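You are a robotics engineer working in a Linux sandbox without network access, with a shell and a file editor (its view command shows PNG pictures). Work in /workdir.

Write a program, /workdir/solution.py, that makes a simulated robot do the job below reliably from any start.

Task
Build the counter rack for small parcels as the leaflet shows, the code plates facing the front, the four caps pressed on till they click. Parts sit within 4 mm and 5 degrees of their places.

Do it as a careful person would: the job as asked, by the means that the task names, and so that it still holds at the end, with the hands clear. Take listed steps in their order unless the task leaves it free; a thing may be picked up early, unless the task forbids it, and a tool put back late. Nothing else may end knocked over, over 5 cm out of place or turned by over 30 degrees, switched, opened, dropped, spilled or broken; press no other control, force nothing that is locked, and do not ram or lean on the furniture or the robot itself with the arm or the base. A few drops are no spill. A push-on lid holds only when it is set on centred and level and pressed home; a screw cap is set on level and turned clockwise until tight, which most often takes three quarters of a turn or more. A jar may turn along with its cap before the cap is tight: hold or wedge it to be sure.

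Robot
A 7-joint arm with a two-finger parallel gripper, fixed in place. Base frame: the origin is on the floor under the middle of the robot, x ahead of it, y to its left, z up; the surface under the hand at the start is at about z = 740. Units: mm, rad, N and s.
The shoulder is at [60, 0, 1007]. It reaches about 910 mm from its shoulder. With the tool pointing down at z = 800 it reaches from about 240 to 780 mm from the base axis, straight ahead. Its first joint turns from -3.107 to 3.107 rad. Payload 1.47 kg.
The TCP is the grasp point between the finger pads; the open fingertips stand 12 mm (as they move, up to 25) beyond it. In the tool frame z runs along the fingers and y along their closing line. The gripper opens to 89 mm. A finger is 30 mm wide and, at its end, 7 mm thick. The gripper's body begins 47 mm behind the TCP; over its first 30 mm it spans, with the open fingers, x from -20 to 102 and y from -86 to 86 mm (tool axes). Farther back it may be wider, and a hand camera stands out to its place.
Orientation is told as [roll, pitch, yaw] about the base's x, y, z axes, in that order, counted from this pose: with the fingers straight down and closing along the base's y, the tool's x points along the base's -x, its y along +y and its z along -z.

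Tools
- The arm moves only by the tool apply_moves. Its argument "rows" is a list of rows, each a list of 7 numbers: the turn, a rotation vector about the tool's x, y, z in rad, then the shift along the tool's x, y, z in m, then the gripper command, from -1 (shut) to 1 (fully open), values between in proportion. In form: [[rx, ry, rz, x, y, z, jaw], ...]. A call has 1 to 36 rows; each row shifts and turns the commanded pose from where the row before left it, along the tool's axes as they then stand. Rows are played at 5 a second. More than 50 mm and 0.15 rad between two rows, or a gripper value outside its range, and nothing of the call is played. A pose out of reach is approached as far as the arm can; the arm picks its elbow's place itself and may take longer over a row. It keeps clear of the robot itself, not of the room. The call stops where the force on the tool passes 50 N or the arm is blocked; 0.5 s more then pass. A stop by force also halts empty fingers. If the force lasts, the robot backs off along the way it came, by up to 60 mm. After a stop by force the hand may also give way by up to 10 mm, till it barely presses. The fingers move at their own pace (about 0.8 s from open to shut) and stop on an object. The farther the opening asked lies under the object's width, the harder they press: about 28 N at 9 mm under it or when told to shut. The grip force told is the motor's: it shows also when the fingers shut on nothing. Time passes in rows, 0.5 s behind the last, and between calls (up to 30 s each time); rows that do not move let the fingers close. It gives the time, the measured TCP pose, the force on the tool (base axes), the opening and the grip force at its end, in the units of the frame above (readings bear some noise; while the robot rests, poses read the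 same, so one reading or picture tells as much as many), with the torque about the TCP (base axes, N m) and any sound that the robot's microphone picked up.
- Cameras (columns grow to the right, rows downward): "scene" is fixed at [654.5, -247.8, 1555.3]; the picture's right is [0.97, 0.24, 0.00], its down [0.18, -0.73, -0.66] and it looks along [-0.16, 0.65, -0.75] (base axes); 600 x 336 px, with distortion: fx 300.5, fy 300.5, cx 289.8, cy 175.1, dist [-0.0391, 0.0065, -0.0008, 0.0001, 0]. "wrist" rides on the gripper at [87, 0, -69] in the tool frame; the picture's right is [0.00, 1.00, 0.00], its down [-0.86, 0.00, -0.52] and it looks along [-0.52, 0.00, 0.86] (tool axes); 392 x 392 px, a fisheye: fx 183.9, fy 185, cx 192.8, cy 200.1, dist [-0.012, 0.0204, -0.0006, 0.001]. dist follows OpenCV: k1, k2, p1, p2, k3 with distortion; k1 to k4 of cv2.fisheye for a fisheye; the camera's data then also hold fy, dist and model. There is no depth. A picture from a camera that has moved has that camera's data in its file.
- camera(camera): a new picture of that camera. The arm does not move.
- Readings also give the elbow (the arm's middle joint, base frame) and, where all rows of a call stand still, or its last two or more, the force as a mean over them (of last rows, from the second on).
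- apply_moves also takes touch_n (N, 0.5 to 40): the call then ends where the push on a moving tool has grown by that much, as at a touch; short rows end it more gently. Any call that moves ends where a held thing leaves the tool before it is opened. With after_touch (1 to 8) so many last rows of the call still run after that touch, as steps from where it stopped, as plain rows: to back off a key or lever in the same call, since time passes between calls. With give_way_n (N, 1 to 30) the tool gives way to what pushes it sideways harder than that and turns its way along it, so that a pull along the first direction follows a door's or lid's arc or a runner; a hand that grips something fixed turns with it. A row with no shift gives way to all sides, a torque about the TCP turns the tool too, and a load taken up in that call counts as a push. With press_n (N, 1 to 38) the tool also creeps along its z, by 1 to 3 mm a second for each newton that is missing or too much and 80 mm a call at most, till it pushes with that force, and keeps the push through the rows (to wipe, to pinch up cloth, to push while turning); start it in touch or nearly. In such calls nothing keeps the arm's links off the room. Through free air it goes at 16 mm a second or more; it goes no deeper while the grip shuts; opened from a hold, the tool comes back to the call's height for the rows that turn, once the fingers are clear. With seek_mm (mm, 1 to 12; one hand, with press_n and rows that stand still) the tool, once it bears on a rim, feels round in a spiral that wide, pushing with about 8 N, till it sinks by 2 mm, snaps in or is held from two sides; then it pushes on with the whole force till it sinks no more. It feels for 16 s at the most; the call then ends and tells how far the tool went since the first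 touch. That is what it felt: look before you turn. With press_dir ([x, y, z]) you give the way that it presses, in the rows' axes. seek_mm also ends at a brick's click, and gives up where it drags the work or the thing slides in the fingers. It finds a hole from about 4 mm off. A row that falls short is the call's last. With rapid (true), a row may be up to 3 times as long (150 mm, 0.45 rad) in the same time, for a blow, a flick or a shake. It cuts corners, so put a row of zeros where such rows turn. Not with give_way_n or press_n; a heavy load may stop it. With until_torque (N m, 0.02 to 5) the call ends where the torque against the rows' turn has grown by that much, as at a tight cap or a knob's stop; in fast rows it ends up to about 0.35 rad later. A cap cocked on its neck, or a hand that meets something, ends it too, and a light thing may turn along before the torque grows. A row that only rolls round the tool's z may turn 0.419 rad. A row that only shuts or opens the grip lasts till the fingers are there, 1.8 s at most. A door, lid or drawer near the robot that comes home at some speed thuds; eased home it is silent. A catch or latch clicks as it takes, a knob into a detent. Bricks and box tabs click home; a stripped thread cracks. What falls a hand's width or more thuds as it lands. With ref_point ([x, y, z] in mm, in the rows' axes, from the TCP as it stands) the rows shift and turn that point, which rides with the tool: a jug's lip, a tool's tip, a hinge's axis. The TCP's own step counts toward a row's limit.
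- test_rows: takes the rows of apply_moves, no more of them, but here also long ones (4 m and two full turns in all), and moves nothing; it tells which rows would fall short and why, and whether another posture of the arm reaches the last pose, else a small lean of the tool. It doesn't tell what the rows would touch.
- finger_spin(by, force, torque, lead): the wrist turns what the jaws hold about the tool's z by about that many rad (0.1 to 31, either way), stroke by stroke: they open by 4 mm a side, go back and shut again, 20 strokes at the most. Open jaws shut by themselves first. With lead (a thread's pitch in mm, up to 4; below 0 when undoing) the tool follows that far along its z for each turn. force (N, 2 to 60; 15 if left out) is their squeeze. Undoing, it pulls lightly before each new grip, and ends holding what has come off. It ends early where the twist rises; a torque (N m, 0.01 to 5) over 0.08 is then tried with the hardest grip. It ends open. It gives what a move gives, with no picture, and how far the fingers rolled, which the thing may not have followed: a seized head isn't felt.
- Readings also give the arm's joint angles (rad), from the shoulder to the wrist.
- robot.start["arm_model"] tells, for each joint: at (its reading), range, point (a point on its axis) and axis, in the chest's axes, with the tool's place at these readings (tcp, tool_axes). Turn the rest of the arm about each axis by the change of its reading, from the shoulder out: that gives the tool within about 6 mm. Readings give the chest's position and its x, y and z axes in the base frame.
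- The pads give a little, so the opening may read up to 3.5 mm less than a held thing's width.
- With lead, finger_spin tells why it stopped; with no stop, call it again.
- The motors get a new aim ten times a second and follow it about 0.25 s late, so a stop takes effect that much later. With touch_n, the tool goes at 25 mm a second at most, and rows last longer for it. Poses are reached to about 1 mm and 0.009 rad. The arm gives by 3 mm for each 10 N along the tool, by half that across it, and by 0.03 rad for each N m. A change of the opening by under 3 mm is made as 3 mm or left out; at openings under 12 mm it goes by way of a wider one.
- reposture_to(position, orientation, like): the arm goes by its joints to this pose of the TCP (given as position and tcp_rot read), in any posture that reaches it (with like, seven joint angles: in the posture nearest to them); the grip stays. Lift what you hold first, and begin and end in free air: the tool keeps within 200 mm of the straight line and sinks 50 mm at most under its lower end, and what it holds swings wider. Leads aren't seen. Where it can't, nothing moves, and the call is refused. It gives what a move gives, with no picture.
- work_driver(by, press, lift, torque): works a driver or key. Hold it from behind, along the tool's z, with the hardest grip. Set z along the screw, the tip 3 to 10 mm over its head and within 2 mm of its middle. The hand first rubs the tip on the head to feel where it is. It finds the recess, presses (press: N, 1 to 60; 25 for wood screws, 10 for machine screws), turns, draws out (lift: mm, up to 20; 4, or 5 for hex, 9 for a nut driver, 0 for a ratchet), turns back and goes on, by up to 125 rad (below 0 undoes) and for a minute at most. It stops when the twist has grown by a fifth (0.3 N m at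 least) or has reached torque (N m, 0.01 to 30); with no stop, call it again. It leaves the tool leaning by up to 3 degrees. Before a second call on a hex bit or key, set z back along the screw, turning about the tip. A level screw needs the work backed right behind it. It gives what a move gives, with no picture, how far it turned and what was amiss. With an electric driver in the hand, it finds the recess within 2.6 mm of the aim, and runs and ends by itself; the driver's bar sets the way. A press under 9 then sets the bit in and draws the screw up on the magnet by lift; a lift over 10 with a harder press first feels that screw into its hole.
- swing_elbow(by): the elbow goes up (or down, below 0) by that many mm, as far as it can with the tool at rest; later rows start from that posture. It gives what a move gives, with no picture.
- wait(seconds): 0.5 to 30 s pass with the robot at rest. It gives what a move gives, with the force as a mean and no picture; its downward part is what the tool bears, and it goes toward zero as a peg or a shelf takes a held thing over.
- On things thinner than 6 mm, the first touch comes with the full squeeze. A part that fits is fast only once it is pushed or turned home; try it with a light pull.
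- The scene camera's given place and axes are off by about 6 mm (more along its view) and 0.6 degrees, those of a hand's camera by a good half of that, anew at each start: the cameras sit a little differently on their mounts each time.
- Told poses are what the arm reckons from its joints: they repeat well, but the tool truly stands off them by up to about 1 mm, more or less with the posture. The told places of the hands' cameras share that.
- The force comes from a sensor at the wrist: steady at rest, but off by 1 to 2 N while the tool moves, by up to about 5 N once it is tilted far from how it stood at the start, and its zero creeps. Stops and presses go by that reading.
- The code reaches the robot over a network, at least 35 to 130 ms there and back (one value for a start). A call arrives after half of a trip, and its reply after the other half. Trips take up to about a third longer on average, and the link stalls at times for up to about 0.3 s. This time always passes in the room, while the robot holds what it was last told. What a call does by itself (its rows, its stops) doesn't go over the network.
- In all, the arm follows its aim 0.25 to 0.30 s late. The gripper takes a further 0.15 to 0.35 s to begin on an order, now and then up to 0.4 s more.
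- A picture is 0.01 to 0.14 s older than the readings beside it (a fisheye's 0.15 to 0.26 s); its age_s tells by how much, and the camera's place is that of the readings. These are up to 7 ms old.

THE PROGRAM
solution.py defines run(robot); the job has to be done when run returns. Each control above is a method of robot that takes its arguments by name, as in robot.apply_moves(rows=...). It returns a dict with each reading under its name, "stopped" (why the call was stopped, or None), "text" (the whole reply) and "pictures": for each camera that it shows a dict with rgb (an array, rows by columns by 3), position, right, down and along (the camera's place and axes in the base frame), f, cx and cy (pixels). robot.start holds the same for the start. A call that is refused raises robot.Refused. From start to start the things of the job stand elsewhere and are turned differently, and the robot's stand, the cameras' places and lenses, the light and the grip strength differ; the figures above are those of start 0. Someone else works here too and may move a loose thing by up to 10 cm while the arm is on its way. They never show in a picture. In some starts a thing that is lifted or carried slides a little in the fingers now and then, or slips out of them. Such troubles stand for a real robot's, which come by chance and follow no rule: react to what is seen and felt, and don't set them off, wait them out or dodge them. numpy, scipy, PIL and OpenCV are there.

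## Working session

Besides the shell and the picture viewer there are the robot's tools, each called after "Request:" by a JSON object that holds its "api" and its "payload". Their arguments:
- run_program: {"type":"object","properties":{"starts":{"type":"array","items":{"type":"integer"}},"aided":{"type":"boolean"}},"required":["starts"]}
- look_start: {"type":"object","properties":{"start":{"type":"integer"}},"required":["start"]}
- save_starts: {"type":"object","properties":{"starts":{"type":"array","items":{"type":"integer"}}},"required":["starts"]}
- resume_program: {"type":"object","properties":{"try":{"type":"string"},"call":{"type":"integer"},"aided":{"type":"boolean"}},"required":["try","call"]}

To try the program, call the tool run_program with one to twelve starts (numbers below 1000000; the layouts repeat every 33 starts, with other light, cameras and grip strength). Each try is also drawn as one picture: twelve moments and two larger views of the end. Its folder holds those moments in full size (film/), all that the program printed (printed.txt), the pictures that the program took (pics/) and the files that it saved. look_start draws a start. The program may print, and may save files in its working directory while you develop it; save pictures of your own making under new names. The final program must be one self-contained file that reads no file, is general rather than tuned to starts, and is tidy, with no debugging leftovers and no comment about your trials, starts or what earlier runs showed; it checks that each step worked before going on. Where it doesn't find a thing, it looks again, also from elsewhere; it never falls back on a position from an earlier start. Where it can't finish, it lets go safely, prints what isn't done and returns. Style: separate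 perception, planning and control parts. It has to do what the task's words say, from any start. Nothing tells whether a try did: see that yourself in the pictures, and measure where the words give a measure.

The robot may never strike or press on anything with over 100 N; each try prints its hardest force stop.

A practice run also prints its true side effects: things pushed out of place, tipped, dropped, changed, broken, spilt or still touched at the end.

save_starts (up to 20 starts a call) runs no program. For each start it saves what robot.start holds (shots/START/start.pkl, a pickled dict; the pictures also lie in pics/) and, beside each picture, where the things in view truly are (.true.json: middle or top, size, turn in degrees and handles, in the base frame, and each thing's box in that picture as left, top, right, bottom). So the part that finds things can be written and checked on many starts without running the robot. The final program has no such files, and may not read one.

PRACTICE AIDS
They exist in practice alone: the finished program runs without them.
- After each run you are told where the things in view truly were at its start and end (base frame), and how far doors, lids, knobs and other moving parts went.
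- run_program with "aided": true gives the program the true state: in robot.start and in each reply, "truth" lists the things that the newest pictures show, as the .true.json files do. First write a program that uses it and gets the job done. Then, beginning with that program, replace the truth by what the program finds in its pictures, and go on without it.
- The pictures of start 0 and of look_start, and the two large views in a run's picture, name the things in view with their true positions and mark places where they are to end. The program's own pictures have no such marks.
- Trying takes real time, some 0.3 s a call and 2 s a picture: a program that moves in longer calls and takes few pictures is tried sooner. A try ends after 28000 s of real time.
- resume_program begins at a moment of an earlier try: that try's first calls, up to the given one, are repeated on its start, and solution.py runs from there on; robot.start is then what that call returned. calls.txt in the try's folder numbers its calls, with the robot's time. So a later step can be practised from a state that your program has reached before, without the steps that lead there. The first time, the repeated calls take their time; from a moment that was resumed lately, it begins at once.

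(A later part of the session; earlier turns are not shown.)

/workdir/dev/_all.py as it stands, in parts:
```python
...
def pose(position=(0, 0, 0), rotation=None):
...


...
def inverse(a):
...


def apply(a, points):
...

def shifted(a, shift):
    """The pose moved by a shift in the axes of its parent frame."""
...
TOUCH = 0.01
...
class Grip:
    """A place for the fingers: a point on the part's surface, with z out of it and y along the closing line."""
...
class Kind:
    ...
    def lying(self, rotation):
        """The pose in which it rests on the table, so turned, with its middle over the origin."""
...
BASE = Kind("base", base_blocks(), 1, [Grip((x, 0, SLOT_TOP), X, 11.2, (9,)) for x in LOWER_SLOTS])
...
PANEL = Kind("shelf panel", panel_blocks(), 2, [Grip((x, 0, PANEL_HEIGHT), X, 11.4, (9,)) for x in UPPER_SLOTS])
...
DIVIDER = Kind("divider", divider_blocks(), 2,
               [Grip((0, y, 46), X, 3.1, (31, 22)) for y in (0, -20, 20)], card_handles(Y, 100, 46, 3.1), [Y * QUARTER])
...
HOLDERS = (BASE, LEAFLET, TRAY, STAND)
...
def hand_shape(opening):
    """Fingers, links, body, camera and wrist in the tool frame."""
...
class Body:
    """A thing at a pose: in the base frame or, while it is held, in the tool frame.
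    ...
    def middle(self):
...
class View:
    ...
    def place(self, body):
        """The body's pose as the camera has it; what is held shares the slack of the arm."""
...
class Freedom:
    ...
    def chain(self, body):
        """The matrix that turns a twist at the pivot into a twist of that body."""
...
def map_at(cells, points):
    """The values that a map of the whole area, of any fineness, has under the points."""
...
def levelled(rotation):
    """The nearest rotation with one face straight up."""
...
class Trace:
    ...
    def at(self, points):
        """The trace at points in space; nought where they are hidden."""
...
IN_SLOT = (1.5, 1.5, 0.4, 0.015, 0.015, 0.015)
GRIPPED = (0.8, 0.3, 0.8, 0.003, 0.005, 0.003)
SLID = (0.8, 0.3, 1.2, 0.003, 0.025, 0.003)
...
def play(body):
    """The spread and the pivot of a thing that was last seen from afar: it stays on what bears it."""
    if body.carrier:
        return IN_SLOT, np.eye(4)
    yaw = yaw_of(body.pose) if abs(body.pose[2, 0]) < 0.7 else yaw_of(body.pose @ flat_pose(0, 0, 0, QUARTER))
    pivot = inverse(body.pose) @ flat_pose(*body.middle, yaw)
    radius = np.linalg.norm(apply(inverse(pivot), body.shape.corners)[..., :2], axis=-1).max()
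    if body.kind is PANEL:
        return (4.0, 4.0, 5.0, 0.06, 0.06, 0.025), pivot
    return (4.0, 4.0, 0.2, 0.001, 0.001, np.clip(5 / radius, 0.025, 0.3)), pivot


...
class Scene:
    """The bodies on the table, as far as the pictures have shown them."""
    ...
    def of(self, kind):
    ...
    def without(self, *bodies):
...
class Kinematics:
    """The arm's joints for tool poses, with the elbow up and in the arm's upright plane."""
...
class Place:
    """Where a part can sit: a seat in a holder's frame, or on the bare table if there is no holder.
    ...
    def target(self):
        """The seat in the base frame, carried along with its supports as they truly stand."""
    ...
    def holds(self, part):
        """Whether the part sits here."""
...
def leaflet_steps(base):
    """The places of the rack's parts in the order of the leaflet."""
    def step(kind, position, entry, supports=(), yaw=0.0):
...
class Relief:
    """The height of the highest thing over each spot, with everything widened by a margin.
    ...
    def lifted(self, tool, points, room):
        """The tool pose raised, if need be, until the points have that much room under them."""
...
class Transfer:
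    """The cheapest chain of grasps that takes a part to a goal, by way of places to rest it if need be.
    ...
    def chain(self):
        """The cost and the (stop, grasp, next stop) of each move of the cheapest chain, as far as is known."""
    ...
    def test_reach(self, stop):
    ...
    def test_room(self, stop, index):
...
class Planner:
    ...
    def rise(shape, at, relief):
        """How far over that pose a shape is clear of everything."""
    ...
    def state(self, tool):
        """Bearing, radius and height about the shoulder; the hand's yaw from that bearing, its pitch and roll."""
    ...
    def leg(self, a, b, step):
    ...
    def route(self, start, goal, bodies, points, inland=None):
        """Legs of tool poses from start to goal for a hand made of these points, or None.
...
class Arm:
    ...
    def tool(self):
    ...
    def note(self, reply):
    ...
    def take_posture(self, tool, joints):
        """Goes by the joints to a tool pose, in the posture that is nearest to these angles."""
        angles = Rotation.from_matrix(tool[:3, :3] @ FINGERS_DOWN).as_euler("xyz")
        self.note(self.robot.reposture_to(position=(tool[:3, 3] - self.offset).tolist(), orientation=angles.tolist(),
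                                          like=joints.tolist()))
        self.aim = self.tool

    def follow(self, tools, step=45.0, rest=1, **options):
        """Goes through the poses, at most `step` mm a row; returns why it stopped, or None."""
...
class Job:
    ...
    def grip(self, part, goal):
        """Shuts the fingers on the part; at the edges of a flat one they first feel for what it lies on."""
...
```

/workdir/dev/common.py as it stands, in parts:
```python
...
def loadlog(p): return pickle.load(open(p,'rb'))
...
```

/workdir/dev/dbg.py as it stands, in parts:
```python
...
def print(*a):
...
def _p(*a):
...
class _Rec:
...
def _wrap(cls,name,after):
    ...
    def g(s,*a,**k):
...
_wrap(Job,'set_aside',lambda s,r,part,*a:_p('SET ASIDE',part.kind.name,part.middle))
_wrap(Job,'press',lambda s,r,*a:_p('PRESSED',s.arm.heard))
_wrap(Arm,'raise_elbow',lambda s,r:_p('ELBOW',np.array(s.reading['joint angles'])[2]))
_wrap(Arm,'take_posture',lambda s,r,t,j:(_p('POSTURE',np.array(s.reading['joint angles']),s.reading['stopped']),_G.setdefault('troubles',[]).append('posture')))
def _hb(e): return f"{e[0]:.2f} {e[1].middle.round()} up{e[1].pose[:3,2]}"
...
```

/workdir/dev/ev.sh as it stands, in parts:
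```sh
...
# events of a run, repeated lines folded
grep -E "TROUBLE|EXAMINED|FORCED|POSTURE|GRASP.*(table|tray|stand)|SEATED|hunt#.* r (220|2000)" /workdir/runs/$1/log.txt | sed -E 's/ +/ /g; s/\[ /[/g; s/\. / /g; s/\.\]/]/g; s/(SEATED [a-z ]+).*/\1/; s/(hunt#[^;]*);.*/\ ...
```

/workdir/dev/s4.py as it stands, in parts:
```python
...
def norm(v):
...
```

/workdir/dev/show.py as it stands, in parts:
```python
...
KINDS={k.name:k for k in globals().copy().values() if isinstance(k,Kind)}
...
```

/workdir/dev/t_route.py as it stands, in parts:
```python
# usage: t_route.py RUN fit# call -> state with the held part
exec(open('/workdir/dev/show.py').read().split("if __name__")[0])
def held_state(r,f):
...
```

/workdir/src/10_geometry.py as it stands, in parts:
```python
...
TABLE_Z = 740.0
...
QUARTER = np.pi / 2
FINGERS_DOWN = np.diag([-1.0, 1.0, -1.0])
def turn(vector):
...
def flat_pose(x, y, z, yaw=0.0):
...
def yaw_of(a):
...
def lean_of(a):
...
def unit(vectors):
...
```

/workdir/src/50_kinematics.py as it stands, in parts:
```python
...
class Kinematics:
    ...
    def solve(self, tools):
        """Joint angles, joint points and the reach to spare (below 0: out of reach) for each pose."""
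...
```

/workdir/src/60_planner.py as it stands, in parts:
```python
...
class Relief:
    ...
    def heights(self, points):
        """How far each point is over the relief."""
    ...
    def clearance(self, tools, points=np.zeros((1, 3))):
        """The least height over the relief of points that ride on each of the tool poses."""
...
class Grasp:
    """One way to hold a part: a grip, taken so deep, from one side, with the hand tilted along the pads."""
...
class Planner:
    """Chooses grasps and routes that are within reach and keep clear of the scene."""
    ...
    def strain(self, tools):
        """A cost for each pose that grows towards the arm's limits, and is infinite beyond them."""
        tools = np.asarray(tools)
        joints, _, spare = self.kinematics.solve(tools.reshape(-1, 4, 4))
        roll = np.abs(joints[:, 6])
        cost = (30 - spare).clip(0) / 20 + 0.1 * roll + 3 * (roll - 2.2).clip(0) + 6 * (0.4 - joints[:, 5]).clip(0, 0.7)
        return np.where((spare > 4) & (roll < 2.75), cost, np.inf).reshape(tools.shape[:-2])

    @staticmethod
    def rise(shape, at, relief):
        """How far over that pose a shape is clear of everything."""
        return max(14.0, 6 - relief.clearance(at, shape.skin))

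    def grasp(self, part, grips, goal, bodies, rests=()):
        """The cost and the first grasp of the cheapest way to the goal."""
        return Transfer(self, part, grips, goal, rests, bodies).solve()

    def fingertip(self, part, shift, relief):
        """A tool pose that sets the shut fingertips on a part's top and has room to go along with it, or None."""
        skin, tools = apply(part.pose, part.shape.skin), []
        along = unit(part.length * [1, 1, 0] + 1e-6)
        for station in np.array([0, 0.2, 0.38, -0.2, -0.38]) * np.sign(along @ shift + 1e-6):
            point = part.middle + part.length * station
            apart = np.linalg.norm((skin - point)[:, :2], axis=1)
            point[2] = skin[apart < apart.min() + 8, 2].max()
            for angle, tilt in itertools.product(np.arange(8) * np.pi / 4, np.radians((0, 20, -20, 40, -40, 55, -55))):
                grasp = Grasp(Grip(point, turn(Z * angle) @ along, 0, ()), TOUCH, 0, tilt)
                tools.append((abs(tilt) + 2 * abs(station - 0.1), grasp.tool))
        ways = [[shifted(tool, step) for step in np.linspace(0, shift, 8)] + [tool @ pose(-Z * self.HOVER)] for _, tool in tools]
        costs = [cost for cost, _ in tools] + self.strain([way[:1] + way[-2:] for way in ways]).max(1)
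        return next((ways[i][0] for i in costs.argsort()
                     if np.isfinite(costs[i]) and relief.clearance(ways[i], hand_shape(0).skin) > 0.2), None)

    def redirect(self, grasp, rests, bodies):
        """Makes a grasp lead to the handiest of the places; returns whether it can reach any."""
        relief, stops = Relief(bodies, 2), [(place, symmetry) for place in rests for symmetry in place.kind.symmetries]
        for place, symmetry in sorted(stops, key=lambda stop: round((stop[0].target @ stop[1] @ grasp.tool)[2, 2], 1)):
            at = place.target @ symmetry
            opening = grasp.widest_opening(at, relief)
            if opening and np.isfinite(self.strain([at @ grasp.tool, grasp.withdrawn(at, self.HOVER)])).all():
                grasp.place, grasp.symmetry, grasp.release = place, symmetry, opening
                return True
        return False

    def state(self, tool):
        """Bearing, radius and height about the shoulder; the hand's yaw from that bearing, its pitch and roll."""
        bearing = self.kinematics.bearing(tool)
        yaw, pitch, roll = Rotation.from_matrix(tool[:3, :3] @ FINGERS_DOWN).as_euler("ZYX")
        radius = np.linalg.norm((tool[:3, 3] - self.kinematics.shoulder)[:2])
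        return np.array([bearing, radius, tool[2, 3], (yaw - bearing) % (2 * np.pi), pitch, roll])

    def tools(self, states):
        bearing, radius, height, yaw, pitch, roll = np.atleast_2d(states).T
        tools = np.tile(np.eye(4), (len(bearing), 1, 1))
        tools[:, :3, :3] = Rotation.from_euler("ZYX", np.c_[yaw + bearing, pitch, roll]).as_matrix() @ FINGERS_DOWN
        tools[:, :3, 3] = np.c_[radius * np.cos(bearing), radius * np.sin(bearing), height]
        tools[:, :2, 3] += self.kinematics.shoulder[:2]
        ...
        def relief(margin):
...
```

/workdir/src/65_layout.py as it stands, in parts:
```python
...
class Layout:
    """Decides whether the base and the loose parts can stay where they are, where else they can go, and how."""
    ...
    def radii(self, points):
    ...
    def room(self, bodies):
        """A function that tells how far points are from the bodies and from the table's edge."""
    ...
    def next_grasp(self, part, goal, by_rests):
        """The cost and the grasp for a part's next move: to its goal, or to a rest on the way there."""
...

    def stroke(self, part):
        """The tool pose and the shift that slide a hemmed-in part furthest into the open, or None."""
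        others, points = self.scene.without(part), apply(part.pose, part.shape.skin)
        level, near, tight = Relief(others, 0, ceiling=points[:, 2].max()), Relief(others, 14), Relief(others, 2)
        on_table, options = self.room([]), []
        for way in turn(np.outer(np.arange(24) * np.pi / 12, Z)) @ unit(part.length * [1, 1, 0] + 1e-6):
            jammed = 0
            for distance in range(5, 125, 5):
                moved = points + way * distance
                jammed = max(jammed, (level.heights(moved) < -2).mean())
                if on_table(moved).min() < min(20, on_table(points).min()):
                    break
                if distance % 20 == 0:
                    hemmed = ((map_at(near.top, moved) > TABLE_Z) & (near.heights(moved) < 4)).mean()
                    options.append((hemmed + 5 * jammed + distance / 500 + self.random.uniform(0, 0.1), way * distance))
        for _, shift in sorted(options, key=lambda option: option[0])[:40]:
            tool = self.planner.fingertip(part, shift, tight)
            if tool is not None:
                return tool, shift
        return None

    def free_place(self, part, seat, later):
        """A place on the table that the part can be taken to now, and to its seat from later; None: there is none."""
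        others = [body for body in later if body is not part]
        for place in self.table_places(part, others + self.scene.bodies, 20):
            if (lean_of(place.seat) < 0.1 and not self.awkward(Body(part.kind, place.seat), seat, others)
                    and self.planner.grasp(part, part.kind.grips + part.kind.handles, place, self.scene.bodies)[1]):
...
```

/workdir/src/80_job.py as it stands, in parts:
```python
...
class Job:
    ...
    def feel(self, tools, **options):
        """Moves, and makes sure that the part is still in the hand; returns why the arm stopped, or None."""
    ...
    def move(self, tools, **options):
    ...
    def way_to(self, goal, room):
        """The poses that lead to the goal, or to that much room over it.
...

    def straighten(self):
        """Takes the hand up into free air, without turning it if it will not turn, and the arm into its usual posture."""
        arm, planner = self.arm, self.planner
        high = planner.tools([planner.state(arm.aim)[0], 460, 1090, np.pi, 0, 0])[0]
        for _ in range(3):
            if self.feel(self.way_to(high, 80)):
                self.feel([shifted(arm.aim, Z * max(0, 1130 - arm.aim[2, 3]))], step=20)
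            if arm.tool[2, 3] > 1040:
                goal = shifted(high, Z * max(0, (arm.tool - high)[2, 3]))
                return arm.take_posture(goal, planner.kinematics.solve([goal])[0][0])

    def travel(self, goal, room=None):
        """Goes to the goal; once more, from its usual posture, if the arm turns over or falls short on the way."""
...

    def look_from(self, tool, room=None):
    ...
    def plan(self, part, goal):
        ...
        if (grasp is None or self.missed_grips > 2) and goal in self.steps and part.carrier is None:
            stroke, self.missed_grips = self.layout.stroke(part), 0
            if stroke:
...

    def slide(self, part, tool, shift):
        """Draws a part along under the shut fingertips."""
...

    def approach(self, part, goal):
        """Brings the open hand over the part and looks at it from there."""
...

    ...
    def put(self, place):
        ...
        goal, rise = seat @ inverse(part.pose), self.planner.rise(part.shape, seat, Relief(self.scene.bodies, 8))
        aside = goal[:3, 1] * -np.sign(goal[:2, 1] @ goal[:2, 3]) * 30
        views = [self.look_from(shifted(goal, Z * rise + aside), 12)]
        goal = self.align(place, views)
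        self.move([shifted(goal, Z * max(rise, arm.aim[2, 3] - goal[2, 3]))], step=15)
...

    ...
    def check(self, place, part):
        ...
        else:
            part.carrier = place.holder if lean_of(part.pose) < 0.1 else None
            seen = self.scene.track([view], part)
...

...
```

View /workdir/dev/a.png

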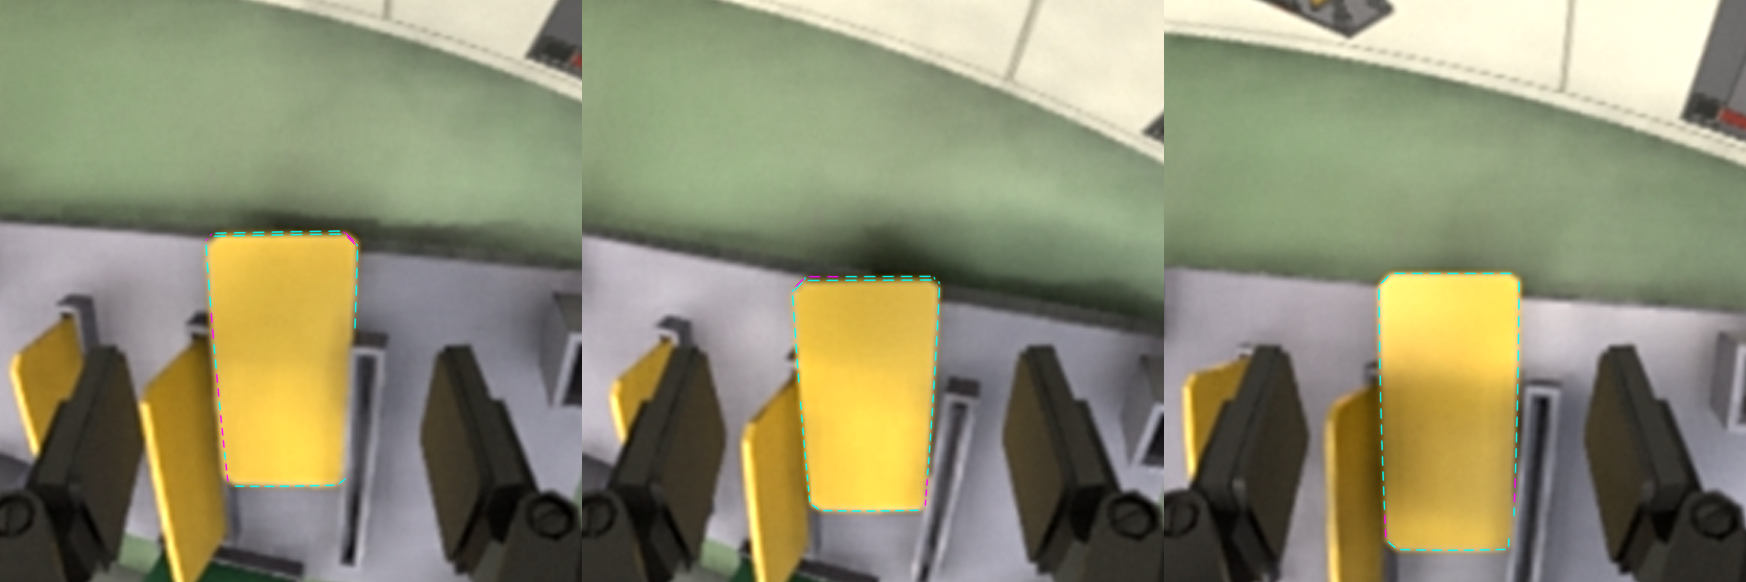

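```bash
cd /workdir; cat > dev/t_c.py <<'E'
src=open('/workdir/dev/t_route.py').read();exec(src[:src.rindex("if __name__")])
L,B,v,P=held_state('036_start45',53);part=B[0];held=apply(part.pose,part.shape.skin)
base=[b for b in B if b.kind is BASE][0];step=[s for s in leaflet_steps(base) if s.kind is part.kind][2]
print(P.state(v.tool).round(2),P.kinematics.solve([v.tool])[2],P.kinematics.solve([v.tool])[0].round(1))
for y in part.kind.symmetries:
  for sag in (25,0):
    pts=np.r_[hand_shape(3).skin,held,held-sag*v.tool[2,:3]]
    seat=base.pose@step.seat@y;g=shifted(seat@inverse(part.pose),Z*P.rise(part.shape,seat,Relief(B,8)))
    aside=g[:3,1]*-np.sign(g[:2,1]@g[:2,3])*30;e=Relief(B,12).lifted(shifted(g,aside),pts,12)
    r=P.route(v.tool,e,B,pts);print(sag,P.state(e).round(2).tolist(),P.kinematics.solve([g,e])[2],P.kinematics.solve([g,e])[0][:,6],r and [P.state(l[-1]).round(2)[:4].tolist() for l in r])
pts=np.r_[hand_shape(3).skin,held]
a=P.state(v.tool);b=P.state(e)
for y in part.kind.symmetries:
    seat=base.pose@step.seat@y;b=P.state(seat@inverse(part.pose))
    for h,r in ((900,560),(950,500),(950,400),(1000,450)):
        a2=a.copy();b2=b.copy();a2[1:3]=r,h;b2[1:3]=r,h;T=P.leg(a2,b2,80);j,_,sp=P.kinematics.solve(T);print(h,r,sp.round(0),j[:,6].round(1))
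E
python dev/t_c.py; cat src/50_kinematics.py
```

```text
[  0.32 651.33 824.21   3.51   0.7   -0.22] [156.38] [[ 0.2  0.6  0.   1.8  1.2  0.5 -1.6]]
25 [0.74, 597.94, 828.28, 0.12, -0.87, -0.0] [194.04  -1.  ] [ 0.45 -3.02] None
0 [0.74, 597.94, 828.28, 0.12, -0.87, -0.0] [194.04  -1.  ] [ 0.45 -3.02] None
25 [0.74, 604.91, 853.63, 3.26, -0.87, -0.0] [-1. -1.] [ 2.96 -2.73] None
0 [0.74, 604.91, 853.63, 3.26, -0.87, -0.0] [-1. -1.] [ 2.96 -2.73] None
900 560 [203. 192. 189. 205. 211. 187. 170. 164. 170. 188. 215. 202. 189. 206.] [-1.5 -1.  -0.3  0.3  0.7  0.9  1.1  1.3  1.4  1.5  1.6  1.6  1.4  0.8]
950 500 [138. 126. 128. 145. 168. 190. 206. 203. 206. 190. 165. 137. 116. 132.] [-1.4 -0.9 -0.2  0.3  0.7  0.9  1.1  1.3  1.4  1.5  1.6  1.7  1.6  1.1]
950 400 [ 39.  25.  27.  45.  68.  90. 106. 112. 107.  92.  67.  37.  11.  29.] [-1.4 -0.8 -0.2  0.3  0.7  0.9  1.1  1.2  1.4  1.5  1.6  1.7  1.8  1.2]
1000 450 [ 82.  71.  77.  95. 118. 140. 156. 162. 156. 140. 114.  82.  53.  40.] [-1.2 -0.7 -0.1  0.3  0.7  0.9  1.1  1.3  1.4  1.6  1.7  1.8  2.   2. ]
900 560 [203. 219. 174. 116.  55.  -1.  -1.] [-1.5 -0.9 -0.5 -0.3 -0.2 -0.2 -3. ]
950 500 [138. 160. 203. 155.  96.  41.  -1.] [-1.4 -0.9 -0.5 -0.3 -0.2 -0.2 -3. ]
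950 400 [ 39.  62. 103. 158. 188. 135.  88.] [-1.4 -0.9 -0.6 -0.3 -0.2 -0.1 -0.1]
1000 450 [ 82. 109. 153. 177. 121.  69.  25.] [-1.2 -0.8 -0.5 -0.3 -0.2 -0.2 -0.1]

# ======================================================================================
# Planning: the arm's reach
# ======================================================================================


class Kinematics:
    """The arm's joints for tool poses, with the elbow up and in the arm's upright plane."""

    FREE = [0, 1, 3, 4, 5, 6]
    BODY_RADIUS = 195.0

    def __init__(self, start):
        model = start["arm_model"]
        chest = pose(start["chest position"], np.array(start["chest axes"]).T)
        self.rest, self.limits = np.array(model["at"]), np.array(model["range"])
        self.points = apply(chest, model["point"])
        self.axes = unit(np.array(model["axis"]) @ chest[:3, :3].T)
        self.tool = chest @ pose(model["tcp"], Rotation.from_matrix(np.array(model["tool_axes"]).T).as_matrix())
        self.shoulder = self.points[1]
        self.span = np.linalg.norm(self.points[[3, 4]] - self.points[[1, 3]], axis=1).sum()

    def forward(self, joints):
        """Tool poses, joint points and joint axes for rows of joint angles."""
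        count = len(joints)
        frame = np.tile(np.eye(4), (count, 1, 1))
        points, axes = np.zeros((2, count, 7, 3))
        for i, (point, axis) in enumerate(zip(self.points, self.axes)):
            points[:, i], axes[:, i] = frame[:, :3] @ np.r_[point, 1], frame[:, :3, :3] @ axis
            step = np.tile(np.eye(4), (count, 1, 1))
            step[:, :3, :3] = turn(np.outer(joints[:, i] - self.rest[i], axis))
            step[:, :3, 3] = point - step[:, :3, :3] @ point
            frame = frame @ step
        return frame @ self.tool, points, axes

    def bearing(self, tool):
        return np.arctan2(tool[..., 1, 3] - self.shoulder[1], tool[..., 0, 3] - self.shoulder[0])

    def solve(self, tools):
        """Joint angles, joint points and the reach to spare (below 0: out of reach) for each pose."""
        tools = np.asarray(tools)
        joints = np.tile([0, 0.3, 0, 1.6, 0, 1.2, 0], (len(tools), 1))
        joints[:, 0] = self.bearing(tools)
        joints[:, 6] = joints[:, 0] - np.arctan2(-tools[:, 0, 1], tools[:, 1, 1]) - np.pi
        for _ in range(30):
            reached, points, axes = self.forward(joints)
            miss = np.c_[(tools - reached)[:, :3, 3] / 300,
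                         turn_vector(tools[:, :3, :3] @ reached[:, :3, :3].transpose(0, 2, 1))]
            if np.abs(miss).max() < 1e-4:
                break
            slopes = np.concatenate([np.cross(axes, reached[:, None, :3, 3] - points) / 300, axes], 2)[:, self.FREE]
            normal = slopes @ slopes.transpose(0, 2, 1) + 1e-3 * np.eye(6)
            step = np.linalg.solve(normal, slopes @ miss[..., None])[..., 0]
            joints[:, self.FREE] += step * np.minimum(1, 0.4 / (np.abs(step).max(1, keepdims=True) + 1e-9))
            joints[:, 3] = joints[:, 3].clip(0.45)
        joints[:, 6] = (joints[:, 6] + np.pi) % (2 * np.pi) - np.pi
        wrist = points[:, 4] - self.shoulder
        spare = np.minimum(self.span - np.linalg.norm(wrist, axis=1), np.linalg.norm(wrist[:, :2], axis=1) - self.BODY_RADIUS)
        allowed = ((joints > self.limits[:, 0] + 0.04) & (joints < self.limits[:, 1] - 0.04)).all(1)
        return joints, points, np.where(allowed & (np.abs(miss).max(1) < 2e-3), spare, -1.0)
```

```bash
cd /workdir; python - <<'E'
import sys; sys.path.insert(0,'/workdir/dev'); from ed import sub
s=open('/workdir/src/60_planner.py').read()
old=s[s.index('    def fingertip(self, part, shift, relief):'):s.index('    def redirect(self')]
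new='''    @staticmethod
    def fingertips_at(point, across, angles):
        """A cost and a tool pose for each way to have the shut fingertips at a point."""
        return [(abs(tilt), Grasp(Grip(point, turn(Z * angle) @ across, 0, ()), TOUCH, 0, tilt).tool)
                for angle in angles for tilt in np.radians((0, 20, -20, 40, -40, 55, -55))]

    def draws(self, part, shift):
        """Costs and tool poses with the fingertips on a part's top."""
        skin, along = apply(part.pose, part.shape.skin), unit(part.length * [1, 1, 0] + 1e-6)
        for station in np.array([0, 0.2, 0.38, -0.2, -0.38]) * np.sign(along @ shift + 1e-6):
            point = part.middle + part.length * station
            apart = np.linalg.norm((skin - point)[:, :2], axis=1)
            point[2] = skin[apart < apart.min() + 8, 2].max()
            for cost, tool in self.fingertips_at(point, along, np.arange(8) * np.pi / 4):
                yield cost + 2 * abs(station - 0.1) + 1, tool, True

    def pushes(self, part, shift):
        """Costs and tool poses with the fingertips just behind a part, and lower than its top."""
        skin, way, own = apply(part.pose, part.shape.skin), unit(shift), Relief([part], 2)
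        aside = (skin - part.middle) @ np.cross(Z, way)
        for share, depth in itertools.product((0, 0.5, -0.5), (9, 5)):
            strip = skin[np.abs(aside - share * aside.max()) < 5]
            rear = strip[strip @ way < (strip @ way).min(initial=np.inf) + 4]
            if len(rear) and rear[:, 2].max() - depth > TABLE_Z + 2:
                point = np.r_[rear[:, :2].mean(0), rear[:, 2].max() - depth]
                for cost, tool in self.fingertips_at(point, way, np.arange(4) * QUARTER):
                    behind = (shifted(tool, -way * distance) for distance in range(4, 40, 4))
                    tool = next((at for at in behind if own.clearance([at, at @ pose(-Z * 15)], hand_shape(0).skin) > 0), None)
                    if tool is not None:
                        yield cost + abs(share) + 2 / depth, tool, False

    def fingertip(self, part, shift, relief, may_push):
        """A tool pose from which the shut fingertips have room to shift a part, and whether they are on its top; or None."""
        options = [*self.draws(part, shift), *(self.pushes(part, shift) if may_push else ())]
        ways = [[shifted(tool, step) for step in np.linspace(0, shift, 8)] + [tool @ pose(-Z * self.HOVER)]
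                for _, tool, _ in options]
        costs = [option[0] for option in options] + self.strain([way[:1] + way[-2:] for way in ways]).max(1)
        return next((options[i][1:] for i in costs.argsort()
                     if np.isfinite(costs[i]) and relief.clearance(ways[i], hand_shape(0).skin) > 0.2), None)

'''
sub('60',old,new)
s=open('/workdir/src/65_layout.py').read()
old=s[s.index('    def stroke(self, part):'):s.index('    def free_place(self')]
new='''    def shifts(self, part, level):
        """Costs, jams and level shifts for a part: the cost falls as the part gets into the open and into easy reach."""
        points, near, on_table = apply(part.pose, part.shape.skin), Relief(self.scene.without(part), 14), self.room([])
        stuck = level.heights(points) < -2.5
        for way in turn(np.outer(np.arange(24) * np.pi / 12, Z)) @ unit(part.length * [1, 1, 0] + 1e-6):
            jam = 0
            for distance in range(5, 125, 5):
                moved = points + way * distance
                jam = max(jam, (level.heights(moved) < -2.5).mean() - stuck.mean())
                if on_table(moved).min() < min(20, on_table(points).min()):
                    break
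                if distance in (20, 40, 60, 90, 120):
                    hemmed = ((map_at(near.top, moved) > TABLE_Z) & (near.heights(moved) < 4)).mean()
                    remote = max(0, self.radii(moved.mean(0)) - 620) / 200
                    yield hemmed + 25 * jam + remote + distance / 500 + self.random.uniform(0, 0.1), jam, way * distance

    @staticmethod
    def settled(part, level):
        """The pose that a part is likely to come to: where it is if it is borne there, or else flat on what is below."""
        points = apply(part.pose, part.shape.skin)
        borne = points[level.heights(points) < 3, :2].astype(np.float32)
        if len(borne) and cv2.pointPolygonTest(cv2.convexHull(borne), tuple(part.middle[:2]), True) > -4:
            return part.pose
        flat = shifted(part.kind.lying(levelled(part.pose[:3, :3])), part.middle * [1, 1, 0])
        return shifted(flat, -Z * np.median(np.sort(level.heights(apply(flat, part.shape.skin)))[:len(points) // 2]))

    def stroke(self, part, goal):
        """The shift after which a part is the easiest to grip, with the fingertips' pose for it; or None."""
        others, options = self.scene.without(part), []
        level, tight = Relief(others, 0, ceiling=apply(part.pose, part.shape.corners)[..., 2].max()), Relief(others, 2)
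        rests = self.rests(part)
        for cost, jam, shift in sorted(self.shifts(part, level), key=lambda option: option[0])[:40]:
            fingertip = len(options) < 16 and self.planner.fingertip(part, shift, tight, jam < 0.01)
            if fingertip:
                slid = Body(part.kind, shifted(part.pose, shift))
                after = Body(part.kind, self.settled(slid, level))
                ease = self.planner.grasp(after, part.kind.grips + part.kind.handles, goal, others, rests)[0]
                falls = after.pose is not slid.pose
                options.append((4 * cost + min(ease, 40 + 20 * falls) / 4 + falls, shift, *fingertip))
        return min(options, key=lambda option: option[0])[1:] if options else None

'''
sub('65',old,new)
s=open('/workdir/src/80_job.py').read()
old=s[s.index('    def slide(self, part, tool, shift):'):s.index('    def approach(self')]
new='''    def slide(self, part, shift, tool, on_top):
        """Draws a part along under the shut fingertips, or pushes it ahead of them."""
        arm = self.arm
        arm.jaw, self.grasp = 0, None
        self.travel(tool @ pose(-Z * Planner.HOVER))
        self.move([tool @ pose(-Z * 18)], step=15)
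        touched = arm.follow([tool @ pose(Z * 8 * on_top)], step=3, touch_n=2 if on_top else 4)
        start, pressing = arm.tool, dict(press_n=3, press_dir=(-arm.aim[2, :3]).tolist()) if touched else {}
        arm.follow([shifted(arm.aim, shift)], step=4, touch_n=12 if touched else 6, **pressing)
        part.pose = shifted(part.pose, (arm.tool - start)[:3, 3] * [1, 1, 0])
        arm.aim = arm.tool
        arm.follow([arm.aim @ pose(-Z * Planner.HOVER)], step=12)

'''
sub('80',old,new)
sub('80','self.layout.stroke(part), 0','self.layout.stroke(part, goal), 0')
sub('80','''        aside = goal[:3, 1] * -np.sign(goal[:2, 1] @ goal[:2, 3]) * 30
        views = [self.look_from(shifted(goal, Z * rise + aside), 12)]
''','''        inward = goal[:3, 1] * -np.sign(goal[:2, 1] @ goal[:2, 3])
        asides = [shifted(goal, Z * rise + inward * distance) for distance in (30, -30, 0)]
        views = [self.look_from(asides[np.isfinite(self.planner.strain(asides)).argmax()], 12)]
''')
s=open('/workdir/src/80_job.py').read()
old=s[s.index('    def straighten(self):'):s.index('    def travel(self')]
new='''    def straighten(self):
        """Takes the hand up into free air, without turning it if it will not turn, and the arm into its usual posture."""
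        arm, planner = self.arm, self.planner
        for radius, yaw in ((460, 0), (560, 0), (460, 1.2), (460, -1.2), (360, 0)):
            high = planner.tools([planner.state(arm.aim)[0], radius, 1090, np.pi + yaw, 0, 0])[0]
            if self.feel(self.way_to(high, 80)):
                self.feel([shifted(arm.aim, Z * max(0, 1130 - arm.aim[2, 3]))], step=20)
            goal = shifted(high, Z * max(0, (arm.tool - high)[2, 3]))
            if arm.tool[2, 3] > 1040 and arm.take_posture(goal, planner.kinematics.solve([goal])[0][0]):
                return

'''
sub('80',old,new)
sub('70','''        """Goes by the joints to a tool pose, in the posture that is nearest to these angles."""
        angles = Rotation.from_matrix(tool[:3, :3] @ FINGERS_DOWN).as_euler("xyz")
        self.note(self.robot.reposture_to(position=(tool[:3, 3] - self.offset).tolist(), orientation=angles.tolist(),
                                          like=joints.tolist()))
        self.aim = self.tool
''','''        """Goes by the joints to a tool pose, in the posture that is nearest to these angles; returns whether it could."""
        angles = Rotation.from_matrix(tool[:3, :3] @ FINGERS_DOWN).as_euler("xyz")
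        try:
            self.note(self.robot.reposture_to(position=(tool[:3, 3] - self.offset).tolist(), orientation=angles.tolist(),
                                              like=joints.tolist()))
        except self.robot.Refused:
            return False
        self.aim = self.tool
        return True
''')
sub('45','''    if body.carrier:
        return IN_SLOT, np.eye(4)
    yaw = yaw_of(body.pose) if abs(body.pose[2, 0]) < 0.7 else yaw_of(body.pose @ flat_pose(0, 0, 0, QUARTER))
    pivot = inverse(body.pose) @ flat_pose(*body.middle, yaw)
    radius = np.linalg.norm(apply(inverse(pivot), body.shape.corners)[..., :2], axis=-1).max()
    if body.kind is PANEL:
        return (4.0, 4.0, 5.0, 0.06, 0.06, 0.025), pivot
    return (4.0, 4.0, 0.2, 0.001, 0.001, np.clip(5 / radius, 0.025, 0.3)), pivot
''','''    if body.carrier and lean_of(body.pose) < 0.5:
        return IN_SLOT, np.eye(4)
    yaw = yaw_of(body.pose) if abs(body.pose[2, 0]) < 0.7 else yaw_of(body.pose @ flat_pose(0, 0, 0, QUARTER))
    pivot = inverse(body.pose) @ flat_pose(*body.middle, yaw)
    if body.carrier:
        return ON_END, pivot @ pose(-Z * np.linalg.norm(body.length) / 2)
    if body.kind is PANEL:
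        return (4.0, 4.0, 5.0, 0.06, 0.06, 0.025), pivot
    return (4.0, 4.0, 0.2, 0.001, 0.001, np.clip(10 / body.shape.size, 0.025, 0.3)), pivot
''')
sub('45','''GRIPPED = ''','''ON_END = (1.0, 2.0, 0.4, 0.015, 0.05, 0.015)
GRIPPED = ''')
sub('80','part.carrier = place.holder if lean_of(part.pose) < 0.1 else None','part.carrier = place.holder')
sub('/workdir/dev/dbg.py',"(_p('POSTURE',np.array(s.reading['joint angles']),s.reading['stopped'])","(_p('POSTURE',r,np.array(s.reading['joint angles']),s.reading['stopped'])")
sub('/workdir/dev/dbg.py',"_wrap(Job,'press',","_wrap(Job,'slide',lambda s,r,part,shift,tool,top:_p('SLIDE',part.kind.name,shift,'drag' if top else 'push','slant',round(np.degrees(np.arccos(-tool[2,2])))))\n_wrap(Job,'press',")
E
sed -i 's/TROUBLE|EXAMINED/TROUBLE|SLIDE|EXAMINED/' dev/ev.sh; grep -n "def yaw_of" -A8 src/10_geometry.py; cat dev/t_plan.py | head -12
cat > dev/t_st.py <<'E'
exec(open('/workdir/dev/show.py').read().split("if __name__")[0])
def hunted(run,i):
    d=f'/workdir/runs/{run}';L=loadlog(d+'/log.pkl');H=loadlog(d+'/hunts.pkl')[i]
    sc=Scene();sc.bodies=[Body(KINDS[k],p,h) for k,p,h in H['bodies']];part=Body(KINDS[H['kind']],H['final']);sc.bodies.append(part)
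    sc.table=np.unpackbits(H['table'])[:450*300].reshape(450,300);P=Planner(Kinematics(L[0][2]));base=sc.of(BASE)[0]
    steps=[s for s in leaflet_steps(base) if s.kind is part.kind and not any(s.holds(b) for b in sc.of(part.kind))]
    return sc,part,P,Layout(P,sc),steps[0]
if __name__=='__main__':
  for a in sys.argv[1:]:
    r,i=a.split(':');sc,part,P,lay,step=hunted(r,int(i));t=time.time()
    c=lay.next_grasp(part,step,True)[0];t1=time.time();s=lay.stroke(part,step)
    print(a,part.kind.name,part.middle.round(),'len',unit(part.length).round(1),'now %.1f'%c,'%.0fs %.0fs'%(t1-t,time.time()-t1),s and (s[0].round(),'drag' if s[2] else 'push',(s[1][:3,3]+s[1][:3,2]*25).round(),s[1][:3,2].round(1)))
    if s:
        part.pose=shifted(part.pose,s[0]);print('   then',lay.next_grasp(part,step,True)[0])
E
python dev/t_st.py 036_start9:5 036_start48:13 036_start49:17 036_start49:19
```

```text
79:def yaw_of(a):
80-    return np.arctan2(a[1, 0], a[0, 0])
81-
82-
83-def lean_of(a):
84-    return np.arccos(np.clip(a[2, 2], -1, 1))
85-
86-
87-def unit(vectors):
exec(open('/workdir/dev/show.py').read().split("if __name__")[0])
def world(run,call=None):
    d=sorted(glob.glob(f'/workdir/runs/{run}*'),key=len)[0];L=loadlog(d+'/log.pkl');S=loadlog(d+'/states.pkl');S=S[call or max(S)]
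    sc=Scene();B=sc.bodies=[Body(KINDS[n],p) for n,p,_ in S['bodies']]
    for b,(_,_,c) in zip(B,S['bodies']):b.carrier=None if c is None else B[c]
    steps=leaflet_steps(sc.of(BASE)[0])
    for t,(i,y) in zip(steps,S['steps']):t.part,t.symmetry=(None if i is None else B[i]),y
    cams=[i for i in range(len(L)) if L[i][0]=='camera'][:5]
    sc.table=TopMap([View(L[i][2]['pictures']['wrist'],89,S['mount']) for i in cams]).table
    P=Planner(Kinematics(L[0][2]));return sc,steps,P,Layout(P,sc)
def chain(P,lay,sc,part,step):
    t=time.time();R=lay.rests(part);t1=time.time();T=Transfer(P,part,part.kind.grips+part.kind.handles,step,R,sc.bodies);c,g=T.solve()Traceback (most recent call last):
  File "/workdir/dev/t_st.py", line 10, in <module>
    r,i=a.split(':');sc,part,P,lay,step=hunted(r,int(i));t=time.time()
                                        ~~~~~~^^^^^^^^^^
  File "/workdir/dev/t_st.py", line 6, in hunted
    steps=[s for s in leaflet_steps(base) if s.kind is part.kind and not any(s.holds(b) for b in sc.of(part.kind))]
                                                                         ~~~^^^^^^^^^^^^^^^^^^^^^^^^^^^^^^^^^^^^^^
  File "/workdir/dev/t_st.py", line 6, in <genexpr>
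    steps=[s for s in leaflet_steps(base) if s.kind is part.kind and not any(s.holds(b) for b in sc.of(part.kind))]
                                                                             ~~~~~~~^^^
  File "/workdir/dev/_all.py", line 1360, in holds
    distance, angle = gap(self.target @ self.nearest_symmetry(part), part.pose)
                          ^^^^^^^^^^^
  File "/workdir/dev/_all.py", line 1349, in target
    stand += list(apply(support.part.pose @ inverse(support.symmetry), anchors))
                        ^^^^^^^^^^^^^^^^^
AttributeError: 'NoneType' object has no attribute 'pose'
```

```bash
cd /workdir; python - <<'E'
import sys; sys.path.insert(0,'/workdir/dev'); from ed import sub
sub('/workdir/dev/t_st.py',"steps=[s for s in leaflet_steps(base) if s.kind is part.kind and not any(s.holds(b) for b in sc.of(part.kind))]","steps=[Place(s.kind,None,base.pose@s.seat) for s in leaflet_steps(base) if s.kind is part.kind];steps=[s for s in steps if not any(s.holds(b) for b in sc.of(part.kind))]")
E
python dev/t_st.py 036_start9:5 036_start48:13 036_start49:17 036_start49:19
```

```text
036_start9:5 divider [733. 285. 744.] len [ 0.7 -0.7  0. ] now inf 2s 22s (array([-82.,  88.,   0.]), 'drag', array([759., 266., 759.]), array([ 0. ,  0.8, -0.6]))
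   then inf
036_start48:13 divider [729. 100. 764.] len [0.7 0.7 0. ] now inf 4s 59s (array([-43., -42.,   0.]), 'push', array([777., 160., 758.]), array([ 0.2,  0.2, -0.9]))
   then 12.043638123566907
036_start49:17 divider [505. 322. 867.] len [0.8 0.6 0. ] now inf 4s 75s (array([47., 37.,  0.]), 'drag', array([521., 335., 870.]), array([ 0.,  0., -1.]))
   then inf
036_start49:19 divider [539. 489. 743.] len [ 0.6 -0.8  0. ] now inf 3s 12s None
```

```bash
cd /workdir; cat > dev/t_c.py <<'E'
src=open('/workdir/dev/t_st.py').read();exec(src[:src.rindex("if __name__")])
def why(P,sc,part,step,rests):
    T=Transfer(P,part,part.kind.grips+part.kind.handles,step,rests,sc.bodies);n0=np.isfinite(T.costs[0]).sum();T.test_reach(0);ok=np.flatnonzero(np.isfinite(T.costs[0]))
    for i in ok:T.test_room(0,i)
    ok2=np.flatnonzero(np.isfinite(T.costs[0]))
    return n0,len(ok),len(ok2),[(T.grasps[i].grip.at[:3,3].round().tolist(),round(np.degrees(T.grasps[i].tilt))) for i in ok2[:4]],round(T.solve()[0],1)
sc,part,P,lay,step=hunted('036_start49',17);R=lay.rests(part);p0=part.pose;others=sc.without(part)
level=Relief(others, 0, ceiling=apply(part.pose, part.shape.corners)[..., 2].max())
print(sc.of(PANEL)[0].pose[:3,3],apply(inverse(sc.of(PANEL)[0].pose),part.middle),PANEL.shape.low,PANEL.shape.high)
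for d in (0,20,30,40,50,60):
    part.pose=shifted(p0,unit(part.length*[1,1,0])*d);print(d,lay.settled(part,level) is part.pose,why(P,sc,part,step,R))
sc,part,P,lay,step=hunted('036_start9',5);R=lay.rests(part);p0=part.pose;others=sc.without(part)
level=Relief(others, 0, ceiling=apply(part.pose, part.shape.corners)[..., 2].max())
print([(b.kind.name,b.middle.round()) for b in sc.bodies if b.kind in HOLDERS])
for c,j,s in sorted(lay.shifts(part,level),key=lambda o:o[0])[:8]:
    part.pose=shifted(p0,s);print(round(c,2),j.round(3) if j else 0,s.round(),lay.radii(part.middle).round(),why(P,sc,part,step,R))
E
python dev/t_c.py
```

```text
[492.34 320.22 856.14] [ 5.98 11.35 11.  ] [-112.2  -55.3    0. ] [112.2  55.3  19. ]
0 True (np.int64(180), 61, 0, [], inf)
20 True (np.int64(180), 58, 3, [([2.0, 42.0, 23.0], 0), ([2.0, 42.0, 23.0], 10), ([2.0, 42.0, 23.0], 20)], inf)
30 True (np.int64(180), 57, 7, [([2.0, 28.0, 23.0], 10), ([2.0, 28.0, 23.0], 20), ([2.0, 42.0, 23.0], -10), ([2.0, 42.0, 23.0], 0)], inf)
40 True (np.int64(180), 58, 9, [([2.0, 28.0, 23.0], 10), ([2.0, 28.0, 23.0], 20), ([2.0, 28.0, 23.0], 30), ([2.0, 42.0, 23.0], -10)], inf)
50 True (np.int64(180), 56, 13, [([2.0, 14.0, 23.0], 10), ([2.0, 14.0, 23.0], 20), ([2.0, 28.0, 23.0], -10), ([2.0, 28.0, 23.0], 0)], inf)
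60 True (np.int64(180), 55, 17, [([2.0, 14.0, 23.0], -10), ([2.0, 14.0, 23.0], 0), ([2.0, 14.0, 23.0], 10), ([2.0, 14.0, 23.0], 20)], inf)
[('base', array([469., 378., 761.])), ('leaflet', array([654., 531., 872.])), ('tray', array([691., 157., 748.])), ('stand', array([377., 571., 754.]))]
0.66 0 [-82.  88.   0.] 699.0 (np.int64(180), 49, 0, [], inf)
0.71 0 [-61.  66.   0.] 705.0 (np.int64(180), 47, 0, [], inf)
0.76 0 [-41.  44.   0.] 713.0 (np.int64(180), 51, 0, [], inf)
0.83 0 [ 38. -12.   0.] 762.0 (np.int64(180), 0, 0, [], inf)
0.83 0 [11. 17.  0.] 748.0 (np.int64(180), 0, 0, [], inf)
0.85 0 [18.  9.  0.] 751.0 (np.int64(180), 0, 0, [], inf)
0.85 0 [-27.  29.   0.] 718.0 (np.int64(180), 51, 0, [], inf)
0.87 0 [15. 14.  0.] 750.0 (np.int64(180), 0, 0, [], inf)
```

```bash
cd /workdir; cat > dev/t_c.py <<'E'
src=open('/workdir/dev/t_st.py').read();exec(src[:src.rindex("if __name__")])
sc,part,P,lay,step=hunted('036_start49',17);R=lay.rests(part);p0=part.pose
print(step.target[:3,3],[(b.middle.round()) for b in sc.of(DIVIDER)],len(R))
part.pose=shifted(p0,unit(part.length*[1,1,0])*40)
T=Transfer(P,part,part.kind.grips+part.kind.handles,step,R,sc.bodies)
for s in range(len(T.stops)):
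    pl=T.stops[s][0]
    if s<3 or pl.holder or s>len(T.stops)-4:
        T.test_reach(s);ok=np.flatnonzero(np.isfinite(T.costs[s]))
        for i in ok:T.test_room(s,i)
        ok=np.flatnonzero(np.isfinite(T.costs[s]));e=[i for i in ok if T.grasps[i].grip.on_edges]
        if s<3 or s%3==0:print(s,T.poses[s][:3,3].round(),T.poses[s][2,:3].round(),len(ok),len(e),sorted({(round(T.grasps[i].grip.at[1,3]),round(np.degrees(T.grasps[i].tilt))) for i in e})[:6])
print(T.chain())
E
python dev/t_c.py
```

```text
[516.4  290.66 863.65] [array([459., 365., 779.]), array([493., 321., 779.]), array([527., 276., 779.]), array([469., 350., 888.]), array([505., 322., 867.])] 29
0 [551. 329. 868.] [ 1.  0. -0.] 9 9 [(28, 10), (28, 20), (28, 30), (42, -10), (42, 0), (42, 10)]
1 [516. 291. 864.] [-0. -0.  1.] 119 0 []
2 [516. 291. 864.] [0. 0. 1.] 119 0 []
3 [628. 207. 745.] [-0.  0.  1.] 0 0 []
6 [612. 191. 795.] [0. 1. 0.] 17 1 [(-28, 60)]
9 [656. 179. 745.] [-0.  0.  1.] 195 0 []
12 [640. 163. 795.] [0. 1. 0.] 94 0 []
15 [685. 151. 745.] [-0.  0.  1.] 187 0 []
18 [668. 134. 795.] [0. 1. 0.] 90 0 []
21 [713. 122. 745.] [-0.  0.  1.] 174 0 []
24 [697. 106. 795.] [0. 1. 0.] 88 2 [(28, -60), (42, -60)]
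27 [741.  94. 745.] [-0.  0.  1.] 164 0 []
30 [725.  78. 795.] [0. 1. 0.] 100 14 [(-28, -60), (-14, -60), (-14, 60), (0, -60), (0, 60), (14, -60)]
60 [322. 270. 742.] [1. 0. 0.] 113 113 [(-42, -30), (-42, -20), (-42, -10), (-42, 0), (-42, 10), (-42, 20)]
(np.float64(22.145465349406997), [(0, np.int64(475), np.int64(44)), (np.int64(44), np.int64(354), np.int64(32)), (np.int64(32), np.int64(9), np.int64(1))])
```

```bash
cd /workdir; cat > dev/t_c.py <<'E'
src=open('/workdir/dev/t_st.py').read();exec(src[:src.rindex("if __name__")])
sc,part,P,lay,step=hunted('036_start49',17);R=lay.rests(part);p0=part.pose
part.pose=shifted(p0,unit(part.length*[1,1,0])*40)
T=Transfer(P,part,part.kind.grips+part.kind.handles,step,R,sc.bodies)
for s in range(len(T.stops)):
        T.test_reach(s);ok=np.flatnonzero(np.isfinite(T.costs[s]))
        for i in ok:T.test_room(s,i)
F=np.isfinite(T.costs);tab=[s for s in range(3,len(T.stops)) if not T.stops[s][0].holder];goal=F[1]|F[2];ftab=F[tab].any(0)
print('start->table',(F[0]&ftab).sum())
ups=[s for s in range(3,len(T.stops)) if T.stops[s][0].holder and T.poses[s][2,2]>.9];fup=F[ups].any(0)
for s in range(3,len(T.stops)):
    if T.stops[s][0].holder and s%2:print(s,T.poses[s][:3,3].round(),T.poses[s][2,:3].round(),F[s].sum(),'table',(F[s]&ftab).sum(),'goal',(F[s]&goal).sum(),'upright',(F[s]&fup).sum())
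print(T.chain())
E
python dev/t_c.py
```

```text
start->table 9
3 [628. 207. 745.] [-0.  0.  1.] 0 table 0 goal 0 upright 0
5 [612. 191. 795.] [-0. -1.  0.] 17 table 0 goal 0 upright 0
7 [644. 224. 795.] [-0.  1. -0.] 17 table 0 goal 0 upright 0
9 [656. 179. 745.] [-0.  0.  1.] 195 table 0 goal 161 upright 195
11 [640. 163. 795.] [-0. -1.  0.] 94 table 0 goal 0 upright 0
13 [673. 195. 795.] [-0.  1. -0.] 122 table 0 goal 37 upright 63
15 [685. 151. 745.] [-0.  0.  1.] 187 table 0 goal 153 upright 187
17 [668. 134. 795.] [-0. -1.  0.] 90 table 0 goal 0 upright 0
19 [701. 167. 795.] [-0.  1. -0.] 121 table 0 goal 36 upright 62
21 [713. 122. 745.] [-0.  0.  1.] 174 table 0 goal 141 upright 174
23 [697. 106. 795.] [-0. -1.  0.] 88 table 0 goal 0 upright 0
25 [729. 138. 795.] [-0.  1. -0.] 115 table 0 goal 36 upright 62
27 [741.  94. 745.] [-0.  0.  1.] 164 table 0 goal 131 upright 164
29 [725.  78. 795.] [-0. -1.  0.] 100 table 0 goal 0 upright 0
31 [757. 110. 795.] [-0.  1. -0.] 128 table 0 goal 37 upright 63
(np.float64(inf), [])
```

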